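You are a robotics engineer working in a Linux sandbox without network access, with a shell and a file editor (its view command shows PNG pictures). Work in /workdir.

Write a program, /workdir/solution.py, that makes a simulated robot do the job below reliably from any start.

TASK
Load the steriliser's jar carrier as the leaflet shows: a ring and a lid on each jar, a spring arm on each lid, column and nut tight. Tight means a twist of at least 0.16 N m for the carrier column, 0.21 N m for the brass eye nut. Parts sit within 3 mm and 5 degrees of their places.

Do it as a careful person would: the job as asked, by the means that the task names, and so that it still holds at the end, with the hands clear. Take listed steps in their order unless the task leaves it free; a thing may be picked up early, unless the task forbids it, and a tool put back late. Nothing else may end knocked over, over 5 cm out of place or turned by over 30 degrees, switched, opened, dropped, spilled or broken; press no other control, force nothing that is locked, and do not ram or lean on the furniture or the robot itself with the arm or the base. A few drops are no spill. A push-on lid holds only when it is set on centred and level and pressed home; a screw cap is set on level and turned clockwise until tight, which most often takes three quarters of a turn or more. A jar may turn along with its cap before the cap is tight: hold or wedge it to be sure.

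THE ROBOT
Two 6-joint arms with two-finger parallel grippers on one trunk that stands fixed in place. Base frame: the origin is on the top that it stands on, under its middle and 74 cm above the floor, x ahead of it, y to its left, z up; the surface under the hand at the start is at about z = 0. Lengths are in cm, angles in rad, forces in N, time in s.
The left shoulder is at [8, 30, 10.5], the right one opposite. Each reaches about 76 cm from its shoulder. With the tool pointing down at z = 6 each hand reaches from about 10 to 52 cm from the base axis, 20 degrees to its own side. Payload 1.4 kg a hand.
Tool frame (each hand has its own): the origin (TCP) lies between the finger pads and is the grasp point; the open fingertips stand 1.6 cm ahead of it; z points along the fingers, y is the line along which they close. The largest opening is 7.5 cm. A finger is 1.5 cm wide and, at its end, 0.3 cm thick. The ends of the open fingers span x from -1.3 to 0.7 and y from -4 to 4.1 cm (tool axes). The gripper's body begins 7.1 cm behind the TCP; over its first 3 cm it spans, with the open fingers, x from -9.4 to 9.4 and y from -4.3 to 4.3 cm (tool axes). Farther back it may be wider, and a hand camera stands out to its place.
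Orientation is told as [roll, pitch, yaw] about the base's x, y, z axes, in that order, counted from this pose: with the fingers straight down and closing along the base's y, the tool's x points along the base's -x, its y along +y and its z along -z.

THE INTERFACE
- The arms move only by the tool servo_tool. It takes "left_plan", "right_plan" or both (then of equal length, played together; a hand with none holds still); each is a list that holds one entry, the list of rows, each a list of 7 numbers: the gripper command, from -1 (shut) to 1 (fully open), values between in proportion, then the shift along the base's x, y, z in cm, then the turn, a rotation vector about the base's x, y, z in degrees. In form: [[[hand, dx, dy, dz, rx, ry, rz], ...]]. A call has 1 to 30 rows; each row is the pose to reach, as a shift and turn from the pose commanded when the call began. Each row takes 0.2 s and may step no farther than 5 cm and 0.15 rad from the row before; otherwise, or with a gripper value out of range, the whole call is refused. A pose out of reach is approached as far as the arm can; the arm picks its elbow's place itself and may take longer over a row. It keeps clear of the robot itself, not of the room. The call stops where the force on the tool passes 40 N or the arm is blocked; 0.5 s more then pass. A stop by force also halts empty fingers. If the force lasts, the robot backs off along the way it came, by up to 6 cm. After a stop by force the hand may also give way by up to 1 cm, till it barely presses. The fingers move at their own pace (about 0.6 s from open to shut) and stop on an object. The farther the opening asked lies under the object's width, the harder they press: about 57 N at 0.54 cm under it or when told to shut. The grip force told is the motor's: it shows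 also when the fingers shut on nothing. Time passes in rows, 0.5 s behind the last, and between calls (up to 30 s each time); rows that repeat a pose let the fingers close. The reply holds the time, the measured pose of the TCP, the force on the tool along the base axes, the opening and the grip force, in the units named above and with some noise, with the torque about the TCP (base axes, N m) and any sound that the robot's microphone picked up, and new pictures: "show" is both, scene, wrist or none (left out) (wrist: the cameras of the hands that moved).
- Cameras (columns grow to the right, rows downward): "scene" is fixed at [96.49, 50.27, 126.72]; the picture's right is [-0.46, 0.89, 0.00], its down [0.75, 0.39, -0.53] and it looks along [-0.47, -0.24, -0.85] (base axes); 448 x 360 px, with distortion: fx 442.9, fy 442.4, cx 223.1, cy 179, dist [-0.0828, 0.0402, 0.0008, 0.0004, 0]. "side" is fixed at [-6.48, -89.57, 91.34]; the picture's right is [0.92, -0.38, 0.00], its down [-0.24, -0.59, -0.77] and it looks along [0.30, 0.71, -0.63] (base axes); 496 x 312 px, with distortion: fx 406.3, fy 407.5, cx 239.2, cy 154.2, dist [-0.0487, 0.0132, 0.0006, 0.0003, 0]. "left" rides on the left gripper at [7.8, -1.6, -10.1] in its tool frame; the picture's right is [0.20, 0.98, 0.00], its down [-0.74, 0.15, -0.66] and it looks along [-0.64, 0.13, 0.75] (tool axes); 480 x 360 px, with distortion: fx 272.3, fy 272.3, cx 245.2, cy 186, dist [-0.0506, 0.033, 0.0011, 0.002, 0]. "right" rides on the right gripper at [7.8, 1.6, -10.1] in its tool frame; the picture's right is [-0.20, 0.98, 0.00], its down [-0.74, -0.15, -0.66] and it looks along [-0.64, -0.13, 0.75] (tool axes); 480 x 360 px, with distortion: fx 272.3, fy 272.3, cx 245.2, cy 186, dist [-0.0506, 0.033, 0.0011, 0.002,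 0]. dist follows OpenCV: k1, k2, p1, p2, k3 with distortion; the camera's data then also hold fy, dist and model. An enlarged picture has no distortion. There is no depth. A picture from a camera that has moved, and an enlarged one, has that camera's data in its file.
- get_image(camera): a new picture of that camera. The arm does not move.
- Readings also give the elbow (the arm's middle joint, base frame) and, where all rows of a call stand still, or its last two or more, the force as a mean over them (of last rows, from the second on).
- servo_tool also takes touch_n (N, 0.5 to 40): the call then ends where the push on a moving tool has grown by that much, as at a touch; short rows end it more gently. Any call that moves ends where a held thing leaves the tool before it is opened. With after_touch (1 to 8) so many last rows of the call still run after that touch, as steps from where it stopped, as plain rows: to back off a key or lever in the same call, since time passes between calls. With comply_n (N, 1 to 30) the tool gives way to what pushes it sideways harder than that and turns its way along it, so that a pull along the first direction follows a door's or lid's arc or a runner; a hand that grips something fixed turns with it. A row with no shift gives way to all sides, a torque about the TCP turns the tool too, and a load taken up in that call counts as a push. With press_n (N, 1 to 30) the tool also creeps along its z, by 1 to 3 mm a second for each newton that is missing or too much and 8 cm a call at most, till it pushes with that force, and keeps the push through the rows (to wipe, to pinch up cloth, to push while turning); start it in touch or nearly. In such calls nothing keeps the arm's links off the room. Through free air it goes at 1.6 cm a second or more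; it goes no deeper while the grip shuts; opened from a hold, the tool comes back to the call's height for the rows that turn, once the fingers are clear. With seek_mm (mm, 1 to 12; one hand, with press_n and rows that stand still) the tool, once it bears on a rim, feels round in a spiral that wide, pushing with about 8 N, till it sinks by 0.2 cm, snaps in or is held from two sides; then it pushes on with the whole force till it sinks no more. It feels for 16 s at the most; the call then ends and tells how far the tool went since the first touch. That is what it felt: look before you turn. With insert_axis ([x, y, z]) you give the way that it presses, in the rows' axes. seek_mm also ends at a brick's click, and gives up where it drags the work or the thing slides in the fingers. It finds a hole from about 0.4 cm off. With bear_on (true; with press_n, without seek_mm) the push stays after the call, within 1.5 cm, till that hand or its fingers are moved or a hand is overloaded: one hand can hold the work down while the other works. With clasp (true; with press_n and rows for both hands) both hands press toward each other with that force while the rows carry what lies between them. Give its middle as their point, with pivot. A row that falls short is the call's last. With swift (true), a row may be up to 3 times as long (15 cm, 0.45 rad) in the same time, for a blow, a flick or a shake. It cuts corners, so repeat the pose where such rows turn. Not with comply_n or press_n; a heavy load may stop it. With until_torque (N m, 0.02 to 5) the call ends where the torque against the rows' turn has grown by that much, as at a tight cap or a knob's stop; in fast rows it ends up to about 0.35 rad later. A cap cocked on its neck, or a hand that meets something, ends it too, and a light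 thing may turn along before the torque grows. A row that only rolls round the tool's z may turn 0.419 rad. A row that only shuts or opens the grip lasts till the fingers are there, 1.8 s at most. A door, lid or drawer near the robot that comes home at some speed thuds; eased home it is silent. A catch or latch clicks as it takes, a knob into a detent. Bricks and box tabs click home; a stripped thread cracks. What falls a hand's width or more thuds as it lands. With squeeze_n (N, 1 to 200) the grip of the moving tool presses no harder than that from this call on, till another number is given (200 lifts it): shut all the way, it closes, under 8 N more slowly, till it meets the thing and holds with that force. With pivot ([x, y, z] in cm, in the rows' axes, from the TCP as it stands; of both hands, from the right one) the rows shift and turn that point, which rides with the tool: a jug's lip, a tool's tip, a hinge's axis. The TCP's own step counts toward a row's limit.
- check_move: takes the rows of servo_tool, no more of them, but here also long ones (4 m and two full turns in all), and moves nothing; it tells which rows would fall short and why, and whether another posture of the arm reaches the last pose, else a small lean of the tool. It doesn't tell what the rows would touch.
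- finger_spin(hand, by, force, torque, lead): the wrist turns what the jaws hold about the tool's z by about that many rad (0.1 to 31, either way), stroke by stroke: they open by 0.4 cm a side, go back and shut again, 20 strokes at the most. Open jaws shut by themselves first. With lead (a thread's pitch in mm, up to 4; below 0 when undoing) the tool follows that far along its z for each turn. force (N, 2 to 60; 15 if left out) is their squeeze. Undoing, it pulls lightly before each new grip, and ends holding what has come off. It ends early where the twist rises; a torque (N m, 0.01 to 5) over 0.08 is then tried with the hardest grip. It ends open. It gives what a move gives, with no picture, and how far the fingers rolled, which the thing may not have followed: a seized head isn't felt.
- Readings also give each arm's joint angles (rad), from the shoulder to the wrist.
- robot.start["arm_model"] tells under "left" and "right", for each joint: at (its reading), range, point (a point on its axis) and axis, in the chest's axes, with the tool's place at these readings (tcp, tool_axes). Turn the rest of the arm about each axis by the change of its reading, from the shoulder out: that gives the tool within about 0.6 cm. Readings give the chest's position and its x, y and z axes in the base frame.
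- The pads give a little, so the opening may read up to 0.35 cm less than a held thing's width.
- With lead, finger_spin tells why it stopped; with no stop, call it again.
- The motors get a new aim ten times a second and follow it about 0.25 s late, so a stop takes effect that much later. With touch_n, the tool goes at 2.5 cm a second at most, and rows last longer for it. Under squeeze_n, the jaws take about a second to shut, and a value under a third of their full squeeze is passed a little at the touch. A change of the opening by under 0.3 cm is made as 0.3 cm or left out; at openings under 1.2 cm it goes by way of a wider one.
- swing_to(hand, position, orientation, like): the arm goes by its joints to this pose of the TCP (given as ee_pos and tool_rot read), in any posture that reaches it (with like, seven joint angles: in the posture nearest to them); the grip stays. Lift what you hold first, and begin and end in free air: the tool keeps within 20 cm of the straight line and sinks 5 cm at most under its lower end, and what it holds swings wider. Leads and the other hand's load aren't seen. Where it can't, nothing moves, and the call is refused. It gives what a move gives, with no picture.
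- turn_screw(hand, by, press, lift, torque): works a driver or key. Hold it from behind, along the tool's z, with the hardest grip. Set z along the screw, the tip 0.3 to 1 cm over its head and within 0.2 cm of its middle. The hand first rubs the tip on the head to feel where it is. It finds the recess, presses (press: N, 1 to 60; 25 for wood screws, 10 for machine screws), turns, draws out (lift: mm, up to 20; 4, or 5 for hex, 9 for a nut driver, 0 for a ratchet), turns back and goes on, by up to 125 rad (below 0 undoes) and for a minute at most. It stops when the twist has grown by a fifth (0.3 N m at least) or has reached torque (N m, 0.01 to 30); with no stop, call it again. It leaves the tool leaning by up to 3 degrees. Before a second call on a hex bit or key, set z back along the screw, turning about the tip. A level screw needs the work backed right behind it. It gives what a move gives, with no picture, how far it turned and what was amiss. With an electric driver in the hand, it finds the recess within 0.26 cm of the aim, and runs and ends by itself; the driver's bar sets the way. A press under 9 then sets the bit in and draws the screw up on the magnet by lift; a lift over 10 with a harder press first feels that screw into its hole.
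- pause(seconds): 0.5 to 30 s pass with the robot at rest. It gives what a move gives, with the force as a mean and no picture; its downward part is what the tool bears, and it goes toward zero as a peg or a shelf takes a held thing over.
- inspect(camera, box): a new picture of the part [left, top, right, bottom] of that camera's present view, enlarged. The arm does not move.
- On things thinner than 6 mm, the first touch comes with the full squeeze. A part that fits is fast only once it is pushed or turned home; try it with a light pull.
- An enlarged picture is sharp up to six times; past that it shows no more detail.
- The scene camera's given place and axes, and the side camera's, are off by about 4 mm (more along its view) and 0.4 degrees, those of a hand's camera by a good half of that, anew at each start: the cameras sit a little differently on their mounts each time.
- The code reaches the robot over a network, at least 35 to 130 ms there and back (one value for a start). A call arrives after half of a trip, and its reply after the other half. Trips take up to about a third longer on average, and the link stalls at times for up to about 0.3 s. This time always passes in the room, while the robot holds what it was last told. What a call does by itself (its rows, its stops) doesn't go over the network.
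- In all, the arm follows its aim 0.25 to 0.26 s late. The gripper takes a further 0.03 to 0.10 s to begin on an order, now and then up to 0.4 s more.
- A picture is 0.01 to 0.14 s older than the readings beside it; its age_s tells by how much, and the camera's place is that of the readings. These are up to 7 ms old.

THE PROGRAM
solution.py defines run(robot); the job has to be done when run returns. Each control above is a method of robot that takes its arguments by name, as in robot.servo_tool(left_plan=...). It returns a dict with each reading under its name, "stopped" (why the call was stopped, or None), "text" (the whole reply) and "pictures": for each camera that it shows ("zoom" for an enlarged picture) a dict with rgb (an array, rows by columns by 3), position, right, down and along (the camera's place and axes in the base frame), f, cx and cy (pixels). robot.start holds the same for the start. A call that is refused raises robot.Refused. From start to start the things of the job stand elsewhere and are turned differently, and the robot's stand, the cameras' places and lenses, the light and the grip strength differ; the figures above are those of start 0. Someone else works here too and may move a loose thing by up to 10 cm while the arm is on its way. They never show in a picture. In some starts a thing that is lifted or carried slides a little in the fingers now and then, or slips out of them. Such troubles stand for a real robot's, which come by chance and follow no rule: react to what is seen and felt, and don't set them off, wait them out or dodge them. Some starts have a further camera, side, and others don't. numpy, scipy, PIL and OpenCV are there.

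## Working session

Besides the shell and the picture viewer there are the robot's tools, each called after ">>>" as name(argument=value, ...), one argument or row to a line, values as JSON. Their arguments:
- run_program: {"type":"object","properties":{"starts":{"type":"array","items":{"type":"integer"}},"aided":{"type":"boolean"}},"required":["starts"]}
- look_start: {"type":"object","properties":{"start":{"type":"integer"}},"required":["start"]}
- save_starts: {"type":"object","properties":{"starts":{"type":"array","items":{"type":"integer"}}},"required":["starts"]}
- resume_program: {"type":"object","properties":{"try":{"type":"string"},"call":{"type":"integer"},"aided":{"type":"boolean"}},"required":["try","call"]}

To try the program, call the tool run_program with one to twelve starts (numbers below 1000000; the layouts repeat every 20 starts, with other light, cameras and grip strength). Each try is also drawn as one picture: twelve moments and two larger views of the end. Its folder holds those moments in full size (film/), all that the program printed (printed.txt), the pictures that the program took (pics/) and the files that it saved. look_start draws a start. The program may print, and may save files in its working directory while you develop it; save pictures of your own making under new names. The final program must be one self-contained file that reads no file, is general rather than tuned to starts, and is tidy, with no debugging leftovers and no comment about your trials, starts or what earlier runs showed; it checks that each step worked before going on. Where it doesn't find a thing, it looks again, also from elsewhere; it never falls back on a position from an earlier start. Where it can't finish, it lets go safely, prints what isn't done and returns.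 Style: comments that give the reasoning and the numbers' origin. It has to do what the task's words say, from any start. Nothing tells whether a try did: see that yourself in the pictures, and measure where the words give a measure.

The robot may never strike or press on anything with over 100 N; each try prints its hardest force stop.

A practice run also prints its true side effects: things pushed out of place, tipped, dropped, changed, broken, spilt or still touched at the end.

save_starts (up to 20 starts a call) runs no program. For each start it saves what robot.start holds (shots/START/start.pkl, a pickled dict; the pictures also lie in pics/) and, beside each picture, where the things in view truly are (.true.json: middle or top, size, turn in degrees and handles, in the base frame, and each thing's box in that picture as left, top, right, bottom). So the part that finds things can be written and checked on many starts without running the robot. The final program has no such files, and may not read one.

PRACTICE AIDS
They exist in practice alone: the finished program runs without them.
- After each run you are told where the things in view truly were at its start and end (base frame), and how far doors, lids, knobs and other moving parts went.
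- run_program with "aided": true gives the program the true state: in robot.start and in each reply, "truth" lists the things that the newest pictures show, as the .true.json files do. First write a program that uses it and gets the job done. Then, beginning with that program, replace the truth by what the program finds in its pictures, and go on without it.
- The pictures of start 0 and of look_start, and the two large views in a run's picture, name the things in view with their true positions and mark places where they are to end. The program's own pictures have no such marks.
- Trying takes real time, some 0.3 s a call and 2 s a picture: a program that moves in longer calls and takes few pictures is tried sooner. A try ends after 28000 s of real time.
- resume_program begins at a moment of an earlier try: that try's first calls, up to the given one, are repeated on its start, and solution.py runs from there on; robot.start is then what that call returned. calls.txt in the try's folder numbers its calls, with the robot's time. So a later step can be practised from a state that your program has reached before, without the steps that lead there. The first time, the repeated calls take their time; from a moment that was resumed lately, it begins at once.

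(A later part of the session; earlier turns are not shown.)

>>> run_program(
  starts=[412,413,414,415,416,417,418,419,420,421,422,423],
)

```text
start 412: the program ran to its end; ended at 1880 s after 978 calls; force stops 0; side effects: none; picture: runs/071_start412/film.png
truly, at the start (base frame, cm): round carrier base middle [33.2, 11.3, 1.0], turned -87.0 degrees; small cherry jar middle [27.8, 56.1, 4.3], turned -91.0 degrees; rubber jar ring middle [26.8, -6.0, 1.8], turned -90.0 degrees; glass jar lid middle [35.8, -15.5, 1.5], turned -90.0 degrees; small cherry jar middle [18.1, 42.3, 3.5], turned -173.0 degrees; rubber jar ring middle [26.8, -15.5, 1.8], turned -90.0 degrees; glass jar lid middle [35.3, -28.2, 1.5], turned -139.0 degrees; small cherry jar middle [36.8, 56.0, 4.3], turned -91.0 degrees; rubber jar ring middle [26.8, -25.0, 1.8], turned -90.0 degrees; glass jar lid middle [45.8, -3.9, 1.5], turned 79.0 degrees; small cherry jar middle [47.1, 61.4, 4.1], turned -99.0 degrees; rubber jar ring middle [35.8, -6.0, 1.8], turned -90.0 degrees; glass jar lid middle [46.8, -18.5, 1.5], turned 127.0 degrees; four-armed lid spring middle [39.1, 35.6, 1.5], turned -50.0 degrees; carrier column middle [23.2, 32.5, 2.1], turned 74.0 degrees; brass eye nut middle [47.3, -30.2, 2.2], turned -46.0 degrees
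truly, at the end (base frame, cm): round carrier base middle [33.2, 11.3, 1.0], turned -87.0 degrees; small cherry jar middle [37.6, 16.0, 4.3], turned 27.0 degrees; rubber jar ring middle [37.9, 6.9, 6.9], turned -74.0 degrees; glass jar lid middle [37.6, 16.1, 7.7], turned -4.0 degrees; small cherry jar middle [37.8, 7.0, 4.3], turned 119.0 degrees; rubber jar ring middle [28.9, 6.5, 6.9], turned 76.0 degrees; glass jar lid middle [28.5, 15.7, 7.7], turned 161.0 degrees; small cherry jar middle [28.9, 6.6, 4.3], turned 126.0 degrees; rubber jar ring middle [28.6, 15.8, 6.9], turned -115.0 degrees; glass jar lid middle [37.8, 6.9, 7.7], turned 35.0 degrees; small cherry jar middle [28.5, 15.7, 4.3], turned 142.0 degrees; rubber jar ring middle [37.7, 16.0, 6.9], turned -167.0 degrees; glass jar lid middle [28.8, 6.6, 7.7], turned 163.0 degrees; four-armed lid spring middle [33.1, 11.3, 9.1], turned -43.0 degrees; carrier column middle [33.2, 11.3, 6.1], turned -118.0 degrees; brass eye nut middle [33.2, 11.3, 12.0], turned 94.0 degrees
The carrier is loaded.

start 413: the program ran to its end; ended at 1800 s after 947 calls; force stops 0; side effects: none; picture: runs/071_start413/film.png
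truly, at the start (base frame, cm): round carrier base middle [32.5, 19.8, 1.0], turned -101.0 degrees; small cherry jar middle [7.5, 46.2, 3.5], turned -117.0 degrees; rubber jar ring middle [27.6, -1.7, 1.8], turned -92.0 degrees; glass jar lid middle [36.9, -18.1, 1.5], turned 6.0 degrees; small cherry jar middle [27.5, 38.1, 4.3], turned -97.0 degrees; rubber jar ring middle [27.3, -11.2, 1.8], turned -92.0 degrees; glass jar lid middle [48.6, -10.0, 1.5], turned -25.0 degrees; small cherry jar middle [35.3, 51.2, 4.3], turned 7.0 degrees; rubber jar ring middle [26.9, -20.7, 1.8], turned -92.0 degrees; glass jar lid middle [44.7, -0.2, 1.5], turned -93.0 degrees; small cherry jar middle [35.9, 60.4, 4.3], turned -81.0 degrees; rubber jar ring middle [36.6, -2.0, 1.8], turned -92.0 degrees; glass jar lid middle [50.7, -21.0, 1.2], turned 1.0 degrees; four-armed lid spring middle [39.7, 36.3, 1.5], turned 3.0 degrees; carrier column middle [18.7, 40.1, 1.4], turned -135.0 degrees; brass eye nut middle [34.7, -26.2, 2.2], turned -53.0 degrees
truly, at the end (base frame, cm): round carrier base middle [32.4, 19.9, 1.0], turned -102.0 degrees; small cherry jar middle [36.0, 14.5, 4.3], turned 98.0 degrees; rubber jar ring middle [36.0, 14.4, 6.9], turned -78.0 degrees; glass jar lid middle [37.8, 23.3, 7.7], turned 103.0 degrees; small cherry jar middle [37.8, 23.4, 4.3], turned -67.0 degrees; rubber jar ring middle [27.1, 16.4, 6.9], turned 122.0 degrees; glass jar lid middle [27.0, 16.5, 7.7], turned 27.0 degrees; small cherry jar middle [27.0, 16.5, 4.3], turned 149.0 degrees; rubber jar ring middle [28.9, 25.4, 6.9], turned -52.0 degrees; glass jar lid middle [35.9, 14.4, 7.7], turned 176.0 degrees; small cherry jar middle [28.9, 25.3, 4.3], turned -2.0 degrees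; rubber jar ring middle [37.9, 23.3, 6.9], turned 134.0 degrees; glass jar lid middle [28.8, 25.3, 7.7], turned -150.0 degrees; four-armed lid spring middle [32.3, 19.9, 9.1], turned -57.0 degrees; carrier column middle [32.4, 19.9, 6.1], turned -10.0 degrees; brass eye nut middle [32.4, 19.9, 12.0], turned -77.0 degrees
The carrier is loaded.

start 414: the program ran to its end; ended at 1913 s after 1000 calls; force stops 0; side effects: none; picture: runs/071_start414/film.png
truly, at the start (base frame, cm): round carrier base middle [22.8, 30.0, 1.0], turned -90.0 degrees; small cherry jar middle [14.0, 71.0, 4.3], turned 129.0 degrees; rubber jar ring middle [17.1, 10.3, 1.8], turned -95.0 degrees; glass jar lid middle [25.2, 0.1, 1.5], turned -95.0 degrees; small cherry jar middle [12.4, 57.6, 4.3], turned 17.0 degrees; rubber jar ring middle [16.3, 0.9, 1.8], turned -95.0 degrees; glass jar lid middle [26.6, -11.2, 1.5], turned -129.0 degrees; small cherry jar middle [25.8, 70.5, 4.3], turned -90.0 degrees; rubber jar ring middle [15.4, -8.6, 1.8], turned -95.0 degrees; glass jar lid middle [34.3, 14.6, 1.3], turned -73.0 degrees; small cherry jar middle [34.8, 70.5, 4.3], turned -90.0 degrees; rubber jar ring middle [26.1, 9.5, 1.8], turned -95.0 degrees; glass jar lid middle [38.9, -12.3, 1.2], turned -146.0 degrees; four-armed lid spring middle [31.8, 45.4, 1.4], turned 3.0 degrees; carrier column middle [7.1, 47.6, 1.3], turned 163.0 degrees; brass eye nut middle [23.0, 14.8, 1.4], turned -5.0 degrees
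truly, at the end (base frame, cm): round carrier base middle [23.1, 30.3, 1.0], turned -94.0 degrees; small cherry jar middle [27.4, 25.5, 4.3], turned 17.0 degrees; rubber jar ring middle [27.9, 34.6, 6.9], turned 57.0 degrees; glass jar lid middle [27.3, 25.5, 7.7], turned -53.0 degrees; small cherry jar middle [27.8, 34.6, 4.3], turned 56.0 degrees; rubber jar ring middle [19.0, 35.1, 6.9], turned 88.0 degrees; glass jar lid middle [18.9, 35.0, 7.7], turned -93.0 degrees; small cherry jar middle [18.9, 35.1, 4.3], turned -177.0 degrees; rubber jar ring middle [18.5, 26.1, 6.9], turned -7.0 degrees; glass jar lid middle [27.7, 34.6, 7.7], turned -18.0 degrees; small cherry jar middle [18.4, 26.1, 4.3], turned -48.0 degrees; rubber jar ring middle [27.5, 25.5, 6.9], turned -32.0 degrees; glass jar lid middle [18.4, 26.1, 7.7], turned 30.0 degrees; four-armed lid spring middle [23.1, 30.3, 9.1], turned 43.0 degrees; carrier column middle [23.1, 30.3, 6.1], turned 103.0 degrees; brass eye nut middle [23.1, 30.3, 12.0], turned -21.0 degrees
The carrier is loaded.

start 415: the program ran to its end; ended at 1997 s after 1047 calls; force stops 0; side effects: none; picture: runs/071_start415/film.png
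truly, at the start (base frame, cm): round carrier base middle [21.3, 12.6, 1.0], turned -92.0 degrees; small cherry jar middle [4.9, 44.1, 3.5], turned 153.0 degrees; rubber jar ring middle [26.6, -4.9, 1.8], turned -89.0 degrees; glass jar lid middle [35.3, -12.2, 1.5], turned 14.0 degrees; small cherry jar middle [17.1, 42.4, 3.5], turned -63.0 degrees; rubber jar ring middle [26.9, -14.4, 1.8], turned -89.0 degrees; glass jar lid middle [38.9, -27.6, 1.5], turned 155.0 degrees; small cherry jar middle [30.6, 57.0, 4.3], turned 173.0 degrees; rubber jar ring middle [27.1, -23.9, 1.8], turned -89.0 degrees; glass jar lid middle [44.3, 0.5, 1.5], turned -124.0 degrees; small cherry jar middle [48.0, 52.6, 4.3], turned 11.0 degrees; rubber jar ring middle [35.6, -4.7, 1.8], turned -89.0 degrees; glass jar lid middle [44.9, -13.9, 1.5], turned -89.0 degrees; four-armed lid spring middle [40.8, 34.1, 1.5], turned -25.0 degrees; carrier column middle [19.2, 34.0, 1.4], turned -126.0 degrees; brass eye nut middle [47.5, -22.1, 2.2], turned 54.0 degrees
truly, at the end (base frame, cm): round carrier base middle [21.5, 12.5, 1.0], turned -93.0 degrees; small cherry jar middle [25.6, 7.8, 4.3], turned -5.0 degrees; rubber jar ring middle [25.7, 7.8, 6.9], turned 86.0 degrees; glass jar lid middle [16.6, 8.3, 7.7], turned -56.0 degrees; small cherry jar middle [16.7, 8.2, 4.3], turned 99.0 degrees; rubber jar ring middle [26.3, 16.8, 6.9], turned 153.0 degrees; glass jar lid middle [17.1, 17.3, 7.7], turned -118.0 degrees; small cherry jar middle [26.2, 16.8, 4.3], turned -151.0 degrees; rubber jar ring middle [17.2, 17.3, 6.9], turned -16.0 degrees; glass jar lid middle [25.6, 7.8, 7.7], turned -118.0 degrees; small cherry jar middle [17.1, 17.3, 4.3], turned -64.0 degrees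; rubber jar ring middle [16.6, 8.1, 6.9], turned -29.0 degrees; glass jar lid middle [26.2, 16.8, 7.7], turned -29.0 degrees; four-armed lid spring middle [21.4, 12.5, 9.1], turned -48.0 degrees; carrier column middle [21.4, 12.5, 6.1], turned -94.0 degrees; brass eye nut middle [21.4, 12.5, 12.0], turned 72.0 degrees
the jar is not where it was
The carrier is loaded.

start 416: the program ran to its end; ended at 1937 s after 1019 calls; force stops 0; side effects: none; picture: runs/071_start416/film.png
truly, at the start (base frame, cm): round carrier base middle [31.1, 23.6, 1.0], turned -100.0 degrees; small cherry jar middle [20.2, 63.5, 3.9], turned 22.0 degrees; rubber jar ring middle [26.9, 5.3, 1.8], turned -91.0 degrees; glass jar lid middle [35.7, -4.4, 1.5], turned -91.0 degrees; small cherry jar middle [21.7, 42.8, 4.1], turned -20.0 degrees; rubber jar ring middle [26.7, -4.2, 1.8], turned -91.0 degrees; glass jar lid middle [39.5, -12.3, 1.5], turned 174.0 degrees; small cherry jar middle [32.4, 67.0, 4.3], turned 90.0 degrees; rubber jar ring middle [26.6, -13.7, 1.8], turned -91.0 degrees; glass jar lid middle [44.9, 4.9, 1.5], turned -91.0 degrees; small cherry jar middle [48.5, 66.8, 4.3], turned -51.0 degrees; rubber jar ring middle [35.9, 5.1, 1.8], turned -91.0 degrees; glass jar lid middle [48.6, -7.2, 1.5], turned 134.0 degrees; four-armed lid spring middle [38.0, 52.1, 1.5], turned 93.0 degrees; carrier column middle [15.9, 52.9, 1.4], turned -40.0 degrees; brass eye nut middle [54.9, -17.9, 1.1], turned -130.0 degrees
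truly, at the end (base frame, cm): round carrier base middle [31.0, 23.7, 1.0], turned -100.0 degrees; small cherry jar middle [36.2, 27.4, 4.3], turned 166.0 degrees; rubber jar ring middle [34.7, 18.5, 6.9], turned -139.0 degrees; glass jar lid middle [34.6, 18.5, 7.7], turned -86.0 degrees; small cherry jar middle [34.6, 18.5, 4.3], turned 105.0 degrees; rubber jar ring middle [25.8, 20.1, 6.9], turned 0.0 degrees; glass jar lid middle [25.6, 20.0, 7.7], turned -120.0 degrees; small cherry jar middle [25.7, 20.1, 4.3], turned 7.0 degrees; rubber jar ring middle [27.2, 28.9, 6.9], turned 50.0 degrees; glass jar lid middle [36.1, 27.4, 7.7], turned 19.0 degrees; small cherry jar middle [27.2, 28.9, 4.3], turned -156.0 degrees; rubber jar ring middle [36.3, 27.4, 6.9], turned -43.0 degrees; glass jar lid middle [27.2, 29.0, 7.7], turned 107.0 degrees; four-armed lid spring middle [31.0, 23.7, 9.1], turned 125.0 degrees; carrier column middle [31.0, 23.7, 6.1], turned -144.0 degrees; brass eye nut middle [31.0, 23.7, 12.0], turned -102.0 degrees
the jar is not where it was
The carrier is loaded.

start 417: the program ran to its end; ended at 1950 s after 999 calls; force stops 0; side effects: none; picture: runs/071_start417/film.png
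truly, at the start (base frame, cm): round carrier base middle [34.7, 24.9, 1.0], turned -17.0 degrees; small cherry jar middle [16.4, 69.6, 3.5], turned -63.0 degrees; rubber jar ring middle [26.5, 2.6, 1.8], turned -93.0 degrees; glass jar lid middle [34.9, -7.4, 1.5], turned -93.0 degrees; small cherry jar middle [20.3, 45.8, 3.9], turned 55.0 degrees; rubber jar ring middle [25.9, -6.9, 1.8], turned -93.0 degrees; glass jar lid middle [34.6, -19.7, 1.5], turned -139.0 degrees; small cherry jar middle [35.8, 65.5, 4.3], turned -90.0 degrees; rubber jar ring middle [25.4, -16.3, 1.8], turned -93.0 degrees; glass jar lid middle [46.5, 3.5, 1.5], turned -3.0 degrees; small cherry jar middle [46.3, 69.4, 4.3], turned 111.0 degrees; rubber jar ring middle [35.5, 2.1, 1.8], turned -93.0 degrees; glass jar lid middle [41.6, -7.6, 1.5], turned -3.0 degrees; four-armed lid spring middle [40.3, 50.0, 2.5], turned -45.0 degrees; carrier column middle [9.1, 48.2, 1.4], turned 129.0 degrees; brass eye nut middle [33.1, 11.9, 1.4], turned 94.0 degrees
truly, at the end (base frame, cm): round carrier base middle [34.7, 24.9, 1.0], turned -17.0 degrees; small cherry jar middle [37.7, 19.2, 4.3], turned -135.0 degrees; rubber jar ring middle [40.4, 28.0, 6.9], turned 41.0 degrees; glass jar lid middle [40.4, 28.0, 7.7], turned -36.0 degrees; small cherry jar middle [40.4, 28.0, 4.3], turned 99.0 degrees; rubber jar ring middle [31.7, 30.6, 6.9], turned 159.0 degrees; glass jar lid middle [29.0, 21.8, 7.7], turned -78.0 degrees; small cherry jar middle [31.7, 30.5, 4.3], turned 84.0 degrees; rubber jar ring middle [29.2, 21.7, 6.9], turned 26.0 degrees; glass jar lid middle [37.6, 19.2, 7.7], turned -129.0 degrees; small cherry jar middle [29.1, 21.8, 4.3], turned 70.0 degrees; rubber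 jar ring middle [37.7, 19.2, 6.9], turned 87.0 degrees; glass jar lid middle [31.6, 30.5, 7.7], turned -35.0 degrees; four-armed lid spring middle [34.6, 24.9, 9.1], turned -61.0 degrees; carrier column middle [34.7, 24.9, 6.1], turned -31.0 degrees; brass eye nut middle [34.7, 24.9, 12.0], turned 131.0 degrees
the ring is not where it was
the ring is not where it was
the lid is not where it was
The carrier is loaded.

start 418: the program ran to its end; ended at 2294 s after 1207 calls; force stops 0; side effects: none; picture: runs/071_start418/film.png
truly, at the start (base frame, cm): round carrier base middle [31.9, 23.4, 1.0], turned -94.0 degrees; small cherry jar middle [27.1, 67.0, 4.3], turned -15.0 degrees; rubber jar ring middle [26.8, 4.0, 1.8], turned -90.0 degrees; glass jar lid middle [35.8, -5.5, 1.5], turned -90.0 degrees; small cherry jar middle [24.2, 56.6, 4.3], turned -157.0 degrees; rubber jar ring middle [26.8, -5.5, 1.8], turned -90.0 degrees; glass jar lid middle [35.8, -15.0, 1.5], turned -90.0 degrees; small cherry jar middle [37.1, 66.8, 4.3], turned -78.0 degrees; rubber jar ring middle [26.8, -15.0, 1.8], turned -90.0 degrees; glass jar lid middle [45.9, 2.1, 1.5], turned -35.0 degrees; small cherry jar middle [51.5, 59.9, 3.9], turned -99.0 degrees; rubber jar ring middle [35.8, 4.0, 1.8], turned -90.0 degrees; glass jar lid middle [45.5, -8.2, 1.5], turned -156.0 degrees; four-armed lid spring middle [34.2, 42.5, 1.5], turned -16.0 degrees; carrier column middle [15.3, 41.7, 1.4], turned 150.0 degrees; brass eye nut middle [43.8, -20.8, 1.4], turned -154.0 degrees
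truly, at the end (base frame, cm): round carrier base middle [31.6, 23.7, 1.0], turned -95.0 degrees; small cherry jar middle [36.4, 27.7, 4.3], turned 162.0 degrees; rubber jar ring middle [35.7, 18.8, 6.9], turned -46.0 degrees; glass jar lid middle [35.7, 18.7, 7.7], turned -108.0 degrees; small cherry jar middle [35.7, 18.8, 4.3], turned 140.0 degrees; rubber jar ring middle [26.7, 19.5, 6.9], turned 31.0 degrees; glass jar lid middle [26.7, 19.6, 7.7], turned -1.0 degrees; small cherry jar middle [26.7, 19.6, 4.3], turned 179.0 degrees; rubber jar ring middle [27.6, 28.5, 6.9], turned -152.0 degrees; glass jar lid middle [36.4, 27.7, 7.7], turned -8.0 degrees; small cherry jar middle [27.5, 28.5, 4.3], turned 133.0 degrees; rubber jar ring middle [36.5, 27.8, 6.9], turned -122.0 degrees; glass jar lid middle [27.5, 28.6, 7.7], turned -166.0 degrees; four-armed lid spring middle [31.6, 23.8, 9.1], turned -140.0 degrees; carrier column middle [31.7, 23.7, 6.1], turned -140.0 degrees; brass eye nut middle [31.7, 23.7, 12.0], turned -154.0 degrees
The carrier is loaded.

start 419: the program ran to its end; ended at 1919 s after 1019 calls; force stops 0; side effects: none; picture: runs/071_start419/film.png
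truly, at the start (base frame, cm): round carrier base middle [25.5, 24.7, 1.0], turned 165.0 degrees; small cherry jar middle [23.4, 65.4, 4.3], turned 4.0 degrees; rubber jar ring middle [22.8, 3.5, 1.8], turned -94.0 degrees; glass jar lid middle [31.1, -6.6, 1.5], turned -94.0 degrees; small cherry jar middle [14.6, 57.3, 3.9], turned -117.0 degrees; rubber jar ring middle [22.1, -6.0, 1.8], turned -94.0 degrees; glass jar lid middle [33.4, -18.3, 1.5], turned -129.0 degrees; small cherry jar middle [30.6, 64.9, 4.3], turned -91.0 degrees; rubber jar ring middle [21.5, -15.4, 1.8], turned -94.0 degrees; glass jar lid middle [40.1, 5.7, 1.5], turned 171.0 degrees; small cherry jar middle [38.8, 65.9, 4.3], turned -47.0 degrees; rubber jar ring middle [31.8, 2.9, 1.8], turned -94.0 degrees; glass jar lid middle [42.3, -3.2, 1.5], turned 15.0 degrees; four-armed lid spring middle [34.8, 49.3, 2.5], turned -46.0 degrees; carrier column middle [13.4, 47.5, 1.3], turned -168.0 degrees; brass eye nut middle [43.1, -18.4, 2.2], turned 175.0 degrees
truly, at the end (base frame, cm): round carrier base middle [25.4, 24.7, 1.0], turned 165.0 degrees; small cherry jar middle [28.6, 19.2, 4.3], turned 96.0 degrees; rubber jar ring middle [31.0, 27.8, 6.9], turned -92.0 degrees; glass jar lid middle [28.5, 19.1, 7.7], turned -92.0 degrees; small cherry jar middle [31.0, 27.8, 4.3], turned -175.0 degrees; rubber jar ring middle [22.3, 30.2, 6.9], turned 162.0 degrees; glass jar lid middle [19.8, 21.5, 7.7], turned -84.0 degrees; small cherry jar middle [22.2, 30.2, 4.3], turned 158.0 degrees; rubber jar ring middle [19.8, 21.5, 6.9], turned -31.0 degrees; glass jar lid middle [30.9, 27.8, 7.7], turned 172.0 degrees; small cherry jar middle [19.8, 21.5, 4.3], turned -46.0 degrees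; rubber jar ring middle [28.6, 19.1, 6.9], turned -80.0 degrees; glass jar lid middle [22.1, 30.3, 7.7], turned 29.0 degrees; four-armed lid spring middle [25.3, 24.7, 9.1], turned -60.0 degrees; carrier column middle [25.4, 24.7, 6.1], turned 89.0 degrees; brass eye nut middle [25.4, 24.7, 12.0], turned -118.0 degrees
the column is not where it was
The carrier is loaded.

start 420: the program ran to its end; ended at 2040 s after 1062 calls; force stops 0; side effects: none; picture: runs/071_start420/film.png
truly, at the start (base frame, cm): round carrier base middle [27.9, 13.1, 1.0], turned 77.0 degrees; small cherry jar middle [20.1, 56.4, 3.9], turned -41.0 degrees; rubber jar ring middle [26.7, -6.1, 1.8], turned -90.0 degrees; glass jar lid middle [35.7, -15.6, 1.5], turned -90.0 degrees; small cherry jar middle [17.1, 42.7, 3.5], turned 117.0 degrees; rubber jar ring middle [26.7, -15.6, 1.8], turned -90.0 degrees; glass jar lid middle [50.5, -25.0, 1.2], turned -89.0 degrees; small cherry jar middle [35.8, 55.5, 4.3], turned -90.0 degrees; rubber jar ring middle [26.6, -25.1, 1.8], turned -90.0 degrees; glass jar lid middle [46.4, -1.7, 1.5], turned 88.0 degrees; small cherry jar middle [48.8, 56.9, 4.3], turned -153.0 degrees; rubber jar ring middle [35.7, -6.1, 1.8], turned -90.0 degrees; glass jar lid middle [49.6, -11.2, 1.4], turned -107.0 degrees; four-armed lid spring middle [40.3, 40.0, 2.5], turned -45.0 degrees; carrier column middle [17.7, 32.4, 1.4], turned 100.0 degrees; brass eye nut middle [36.6, -21.4, 2.2], turned 161.0 degrees
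truly, at the end (base frame, cm): round carrier base middle [27.9, 13.1, 1.0], turned 77.0 degrees; small cherry jar middle [33.3, 16.4, 4.3], turned -114.0 degrees; rubber jar ring middle [31.3, 7.7, 6.9], turned 117.0 degrees; glass jar lid middle [33.3, 16.4, 7.7], turned -42.0 degrees; small cherry jar middle [31.3, 7.8, 4.3], turned 0.0 degrees; rubber jar ring middle [22.4, 9.6, 6.9], turned 13.0 degrees; glass jar lid middle [24.4, 18.4, 7.7], turned 20.0 degrees; small cherry jar middle [22.5, 9.7, 4.3], turned 141.0 degrees; rubber jar ring middle [24.5, 18.4, 6.9], turned -11.0 degrees; glass jar lid middle [31.2, 7.8, 7.7], turned 88.0 degrees; small cherry jar middle [24.5, 18.5, 4.3], turned 99.0 degrees; rubber jar ring middle [33.3, 16.4, 6.9], turned 4.0 degrees; glass jar lid middle [22.4, 9.7, 7.7], turned -29.0 degrees; four-armed lid spring middle [27.8, 13.1, 9.1], turned -57.0 degrees; carrier column middle [27.9, 13.1, 6.1], turned -83.0 degrees; brass eye nut middle [27.9, 13.1, 12.0], turned -147.0 degrees
the ring is not where it was
The carrier is loaded.

start 421: the program ran to its end; ended at 1957 s after 1007 calls; force stops 0; side effects: none; picture: runs/071_start421/film.png
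truly, at the start (base frame, cm): round carrier base middle [31.7, 24.0, 1.0], turned -72.0 degrees; small cherry jar middle [26.8, 65.5, 4.3], turned -90.0 degrees; rubber jar ring middle [27.1, 4.6, 1.8], turned -90.0 degrees; glass jar lid middle [36.0, -5.0, 1.5], turned -90.0 degrees; small cherry jar middle [18.3, 51.8, 3.5], turned -35.0 degrees; rubber jar ring middle [27.0, -4.9, 1.8], turned -90.0 degrees; glass jar lid middle [37.4, -16.6, 1.5], turned 30.0 degrees; small cherry jar middle [34.2, 57.1, 4.3], turned -74.0 degrees; rubber jar ring middle [27.0, -14.4, 1.8], turned -90.0 degrees; glass jar lid middle [46.4, 3.6, 1.5], turned -71.0 degrees; small cherry jar middle [51.2, 53.1, 3.9], turned 109.0 degrees; rubber jar ring middle [36.1, 4.5, 1.8], turned -90.0 degrees; glass jar lid middle [45.0, -5.0, 1.5], turned -90.0 degrees; four-armed lid spring middle [40.4, 40.0, 1.4], turned -93.0 degrees; carrier column middle [19.7, 41.8, 1.4], turned 169.0 degrees; brass eye nut middle [45.0, -18.6, 2.2], turned 40.0 degrees
truly, at the end (base frame, cm): round carrier base middle [31.8, 24.1, 1.0], turned -72.0 degrees; small cherry jar middle [28.9, 18.4, 4.3], turned -26.0 degrees; rubber jar ring middle [37.6, 21.0, 6.9], turned -75.0 degrees; glass jar lid middle [37.5, 21.0, 7.7], turned -70.0 degrees; small cherry jar middle [37.5, 21.1, 4.3], turned -16.0 degrees; rubber jar ring middle [28.9, 18.3, 6.9], turned 132.0 degrees; glass jar lid middle [26.0, 27.0, 7.7], turned 1.0 degrees; small cherry jar middle [34.7, 29.7, 4.3], turned -70.0 degrees; rubber jar ring middle [26.1, 26.9, 6.9], turned -3.0 degrees; glass jar lid middle [34.6, 29.7, 7.7], turned -156.0 degrees; small cherry jar middle [26.1, 27.0, 4.3], turned 18.0 degrees; rubber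 jar ring middle [34.8, 29.8, 6.9], turned 135.0 degrees; glass jar lid middle [28.8, 18.4, 7.7], turned -38.0 degrees; four-armed lid spring middle [31.8, 24.0, 9.1], turned -25.0 degrees; carrier column middle [31.8, 24.1, 6.1], turned -5.0 degrees; brass eye nut middle [31.8, 24.1, 12.0], turned -86.0 degrees
the column is not where it was
The carrier is loaded.

start 422: the program ran to its end; ended at 1855 s after 980 calls; force stops 0; side effects: none; picture: runs/071_start422/film.png
truly, at the start (base frame, cm): round carrier base middle [36.0, 18.6, 1.0], turned -170.0 degrees; small cherry jar middle [27.8, 58.0, 4.3], turned -85.0 degrees; rubber jar ring middle [26.8, -1.0, 1.8], turned -90.0 degrees; glass jar lid middle [35.8, -10.5, 1.5], turned -90.0 degrees; small cherry jar middle [25.9, 42.5, 4.3], turned 98.0 degrees; rubber jar ring middle [26.8, -10.5, 1.8], turned -90.0 degrees; glass jar lid middle [36.8, -26.3, 1.2], turned 70.0 degrees; small cherry jar middle [34.9, 59.7, 4.3], turned -85.0 degrees; rubber jar ring middle [26.8, -20.0, 1.8], turned -90.0 degrees; glass jar lid middle [44.8, -1.0, 1.5], turned -90.0 degrees; small cherry jar middle [50.0, 62.5, 4.0], turned 126.0 degrees; rubber jar ring middle [35.8, -1.0, 1.8], turned -90.0 degrees; glass jar lid middle [44.8, -10.5, 1.5], turned -90.0 degrees; four-armed lid spring middle [42.5, 40.3, 1.5], turned 88.0 degrees; carrier column middle [24.4, 38.0, 2.3], turned 86.0 degrees; brass eye nut middle [61.3, -7.9, 1.4], turned -106.0 degrees
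truly, at the end (base frame, cm): round carrier base middle [36.1, 18.7, 1.0], turned -171.0 degrees; small cherry jar middle [39.8, 23.9, 4.3], turned -153.0 degrees; rubber jar ring middle [41.4, 14.9, 6.9], turned 119.0 degrees; glass jar lid middle [39.8, 24.0, 7.7], turned 23.0 degrees; small cherry jar middle [41.4, 14.9, 4.3], turned 37.0 degrees; rubber jar ring middle [32.4, 13.3, 6.9], turned -24.0 degrees; glass jar lid middle [31.0, 22.5, 7.7], turned 142.0 degrees; small cherry jar middle [32.4, 13.4, 4.3], turned 167.0 degrees; rubber jar ring middle [31.0, 22.5, 6.9], turned -59.0 degrees; glass jar lid middle [41.3, 15.0, 7.7], turned -172.0 degrees; small cherry jar middle [30.9, 22.4, 4.3], turned 17.0 degrees; rubber jar ring middle [39.9, 23.9, 6.9], turned 150.0 degrees; glass jar lid middle [32.4, 13.3, 7.7], turned -124.0 degrees; four-armed lid spring middle [36.1, 18.7, 9.1], turned 55.0 degrees; carrier column middle [36.1, 18.7, 6.1], turned -69.0 degrees; brass eye nut middle [36.1, 18.6, 12.0], turned -107.0 degrees
the column is not where it was
The carrier is loaded.

start 423: the program ran to its end; ended at 1917 s after 1009 calls; force stops 0; side effects: none; picture: runs/071_start423/film.png
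truly, at the start (base frame, cm): round carrier base middle [27.8, 20.0, 1.0], turned -90.0 degrees; small cherry jar middle [3.2, 52.7, 3.5], turned -161.0 degrees; rubber jar ring middle [21.6, -1.5, 1.8], turned -92.0 degrees; glass jar lid middle [34.1, -9.8, 1.5], turned 112.0 degrees; small cherry jar middle [13.7, 52.4, 3.5], turned -3.0 degrees; rubber jar ring middle [21.3, -11.0, 1.8], turned -92.0 degrees; glass jar lid middle [34.3, -23.4, 1.5], turned 46.0 degrees; small cherry jar middle [30.8, 60.5, 4.3], turned -90.0 degrees; rubber jar ring middle [21.1, -20.5, 1.8], turned -92.0 degrees; glass jar lid middle [41.3, 3.4, 1.3], turned 79.0 degrees; small cherry jar middle [42.0, 60.9, 4.3], turned -76.0 degrees; rubber jar ring middle [30.6, -1.7, 1.8], turned -92.0 degrees; glass jar lid middle [42.6, -12.1, 1.5], turned 23.0 degrees; four-armed lid spring middle [35.3, 34.6, 1.5], turned 159.0 degrees; carrier column middle [14.0, 41.3, 1.4], turned 154.0 degrees; brass eye nut middle [27.4, -7.5, 2.2], turned -172.0 degrees
truly, at the end (base frame, cm): round carrier base middle [27.7, 20.2, 1.0], turned -90.0 degrees; small cherry jar middle [32.2, 15.6, 4.3], turned 80.0 degrees; rubber jar ring middle [32.2, 15.6, 6.9], turned -48.0 degrees; glass jar lid middle [32.1, 24.7, 7.7], turned 156.0 degrees; small cherry jar middle [32.2, 24.7, 4.3], turned -81.0 degrees; rubber jar ring middle [23.2, 15.8, 6.9], turned 146.0 degrees; glass jar lid middle [23.4, 24.8, 7.7], turned 7.0 degrees; small cherry jar middle [23.2, 15.8, 4.3], turned 139.0 degrees; rubber jar ring middle [23.4, 24.8, 6.9], turned -134.0 degrees; glass jar lid middle [32.1, 15.6, 7.7], turned -159.0 degrees; small cherry jar middle [23.3, 24.7, 4.3], turned 86.0 degrees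; rubber jar ring middle [32.3, 24.7, 6.9], turned 148.0 degrees; glass jar lid middle [23.1, 15.8, 7.7], turned 101.0 degrees; four-armed lid spring middle [27.7, 20.1, 9.1], turned 134.0 degrees; carrier column middle [27.7, 20.2, 6.1], turned -116.0 degrees; brass eye nut middle [27.7, 20.1, 12.0], turned 73.0 degrees
The carrier is loaded.
```

```bash
cd /workdir; python3 - <<'E'
import cv2,glob,numpy as np
ims=[]
for d in sorted(glob.glob('runs/071_start*')):
    f=sorted(glob.glob(d+'/film/*'))
    p=sorted(glob.glob(d+'/pics/*.png'))
    im=cv2.imread(p[-1]); im=cv2.resize(im,(400,300)); cv2.putText(im,d[-3:],(5,20),0,.7,(0,255,255),2); ims.append(im)
cv2.imwrite('v/a.png',np.vstack([np.hstack(ims[i:i+4]) for i in (0,4,8)]))
print(f[-3:],p[-2:])
E
```

```text
['runs/071_start423/film/09_1356s.png', 'runs/071_start423/film/10_1671s.png', 'runs/071_start423/film/11_1917s.png'] ['runs/071_start423/pics/993_zoom.png', 'runs/071_start423/pics/999_zoom.png']
```

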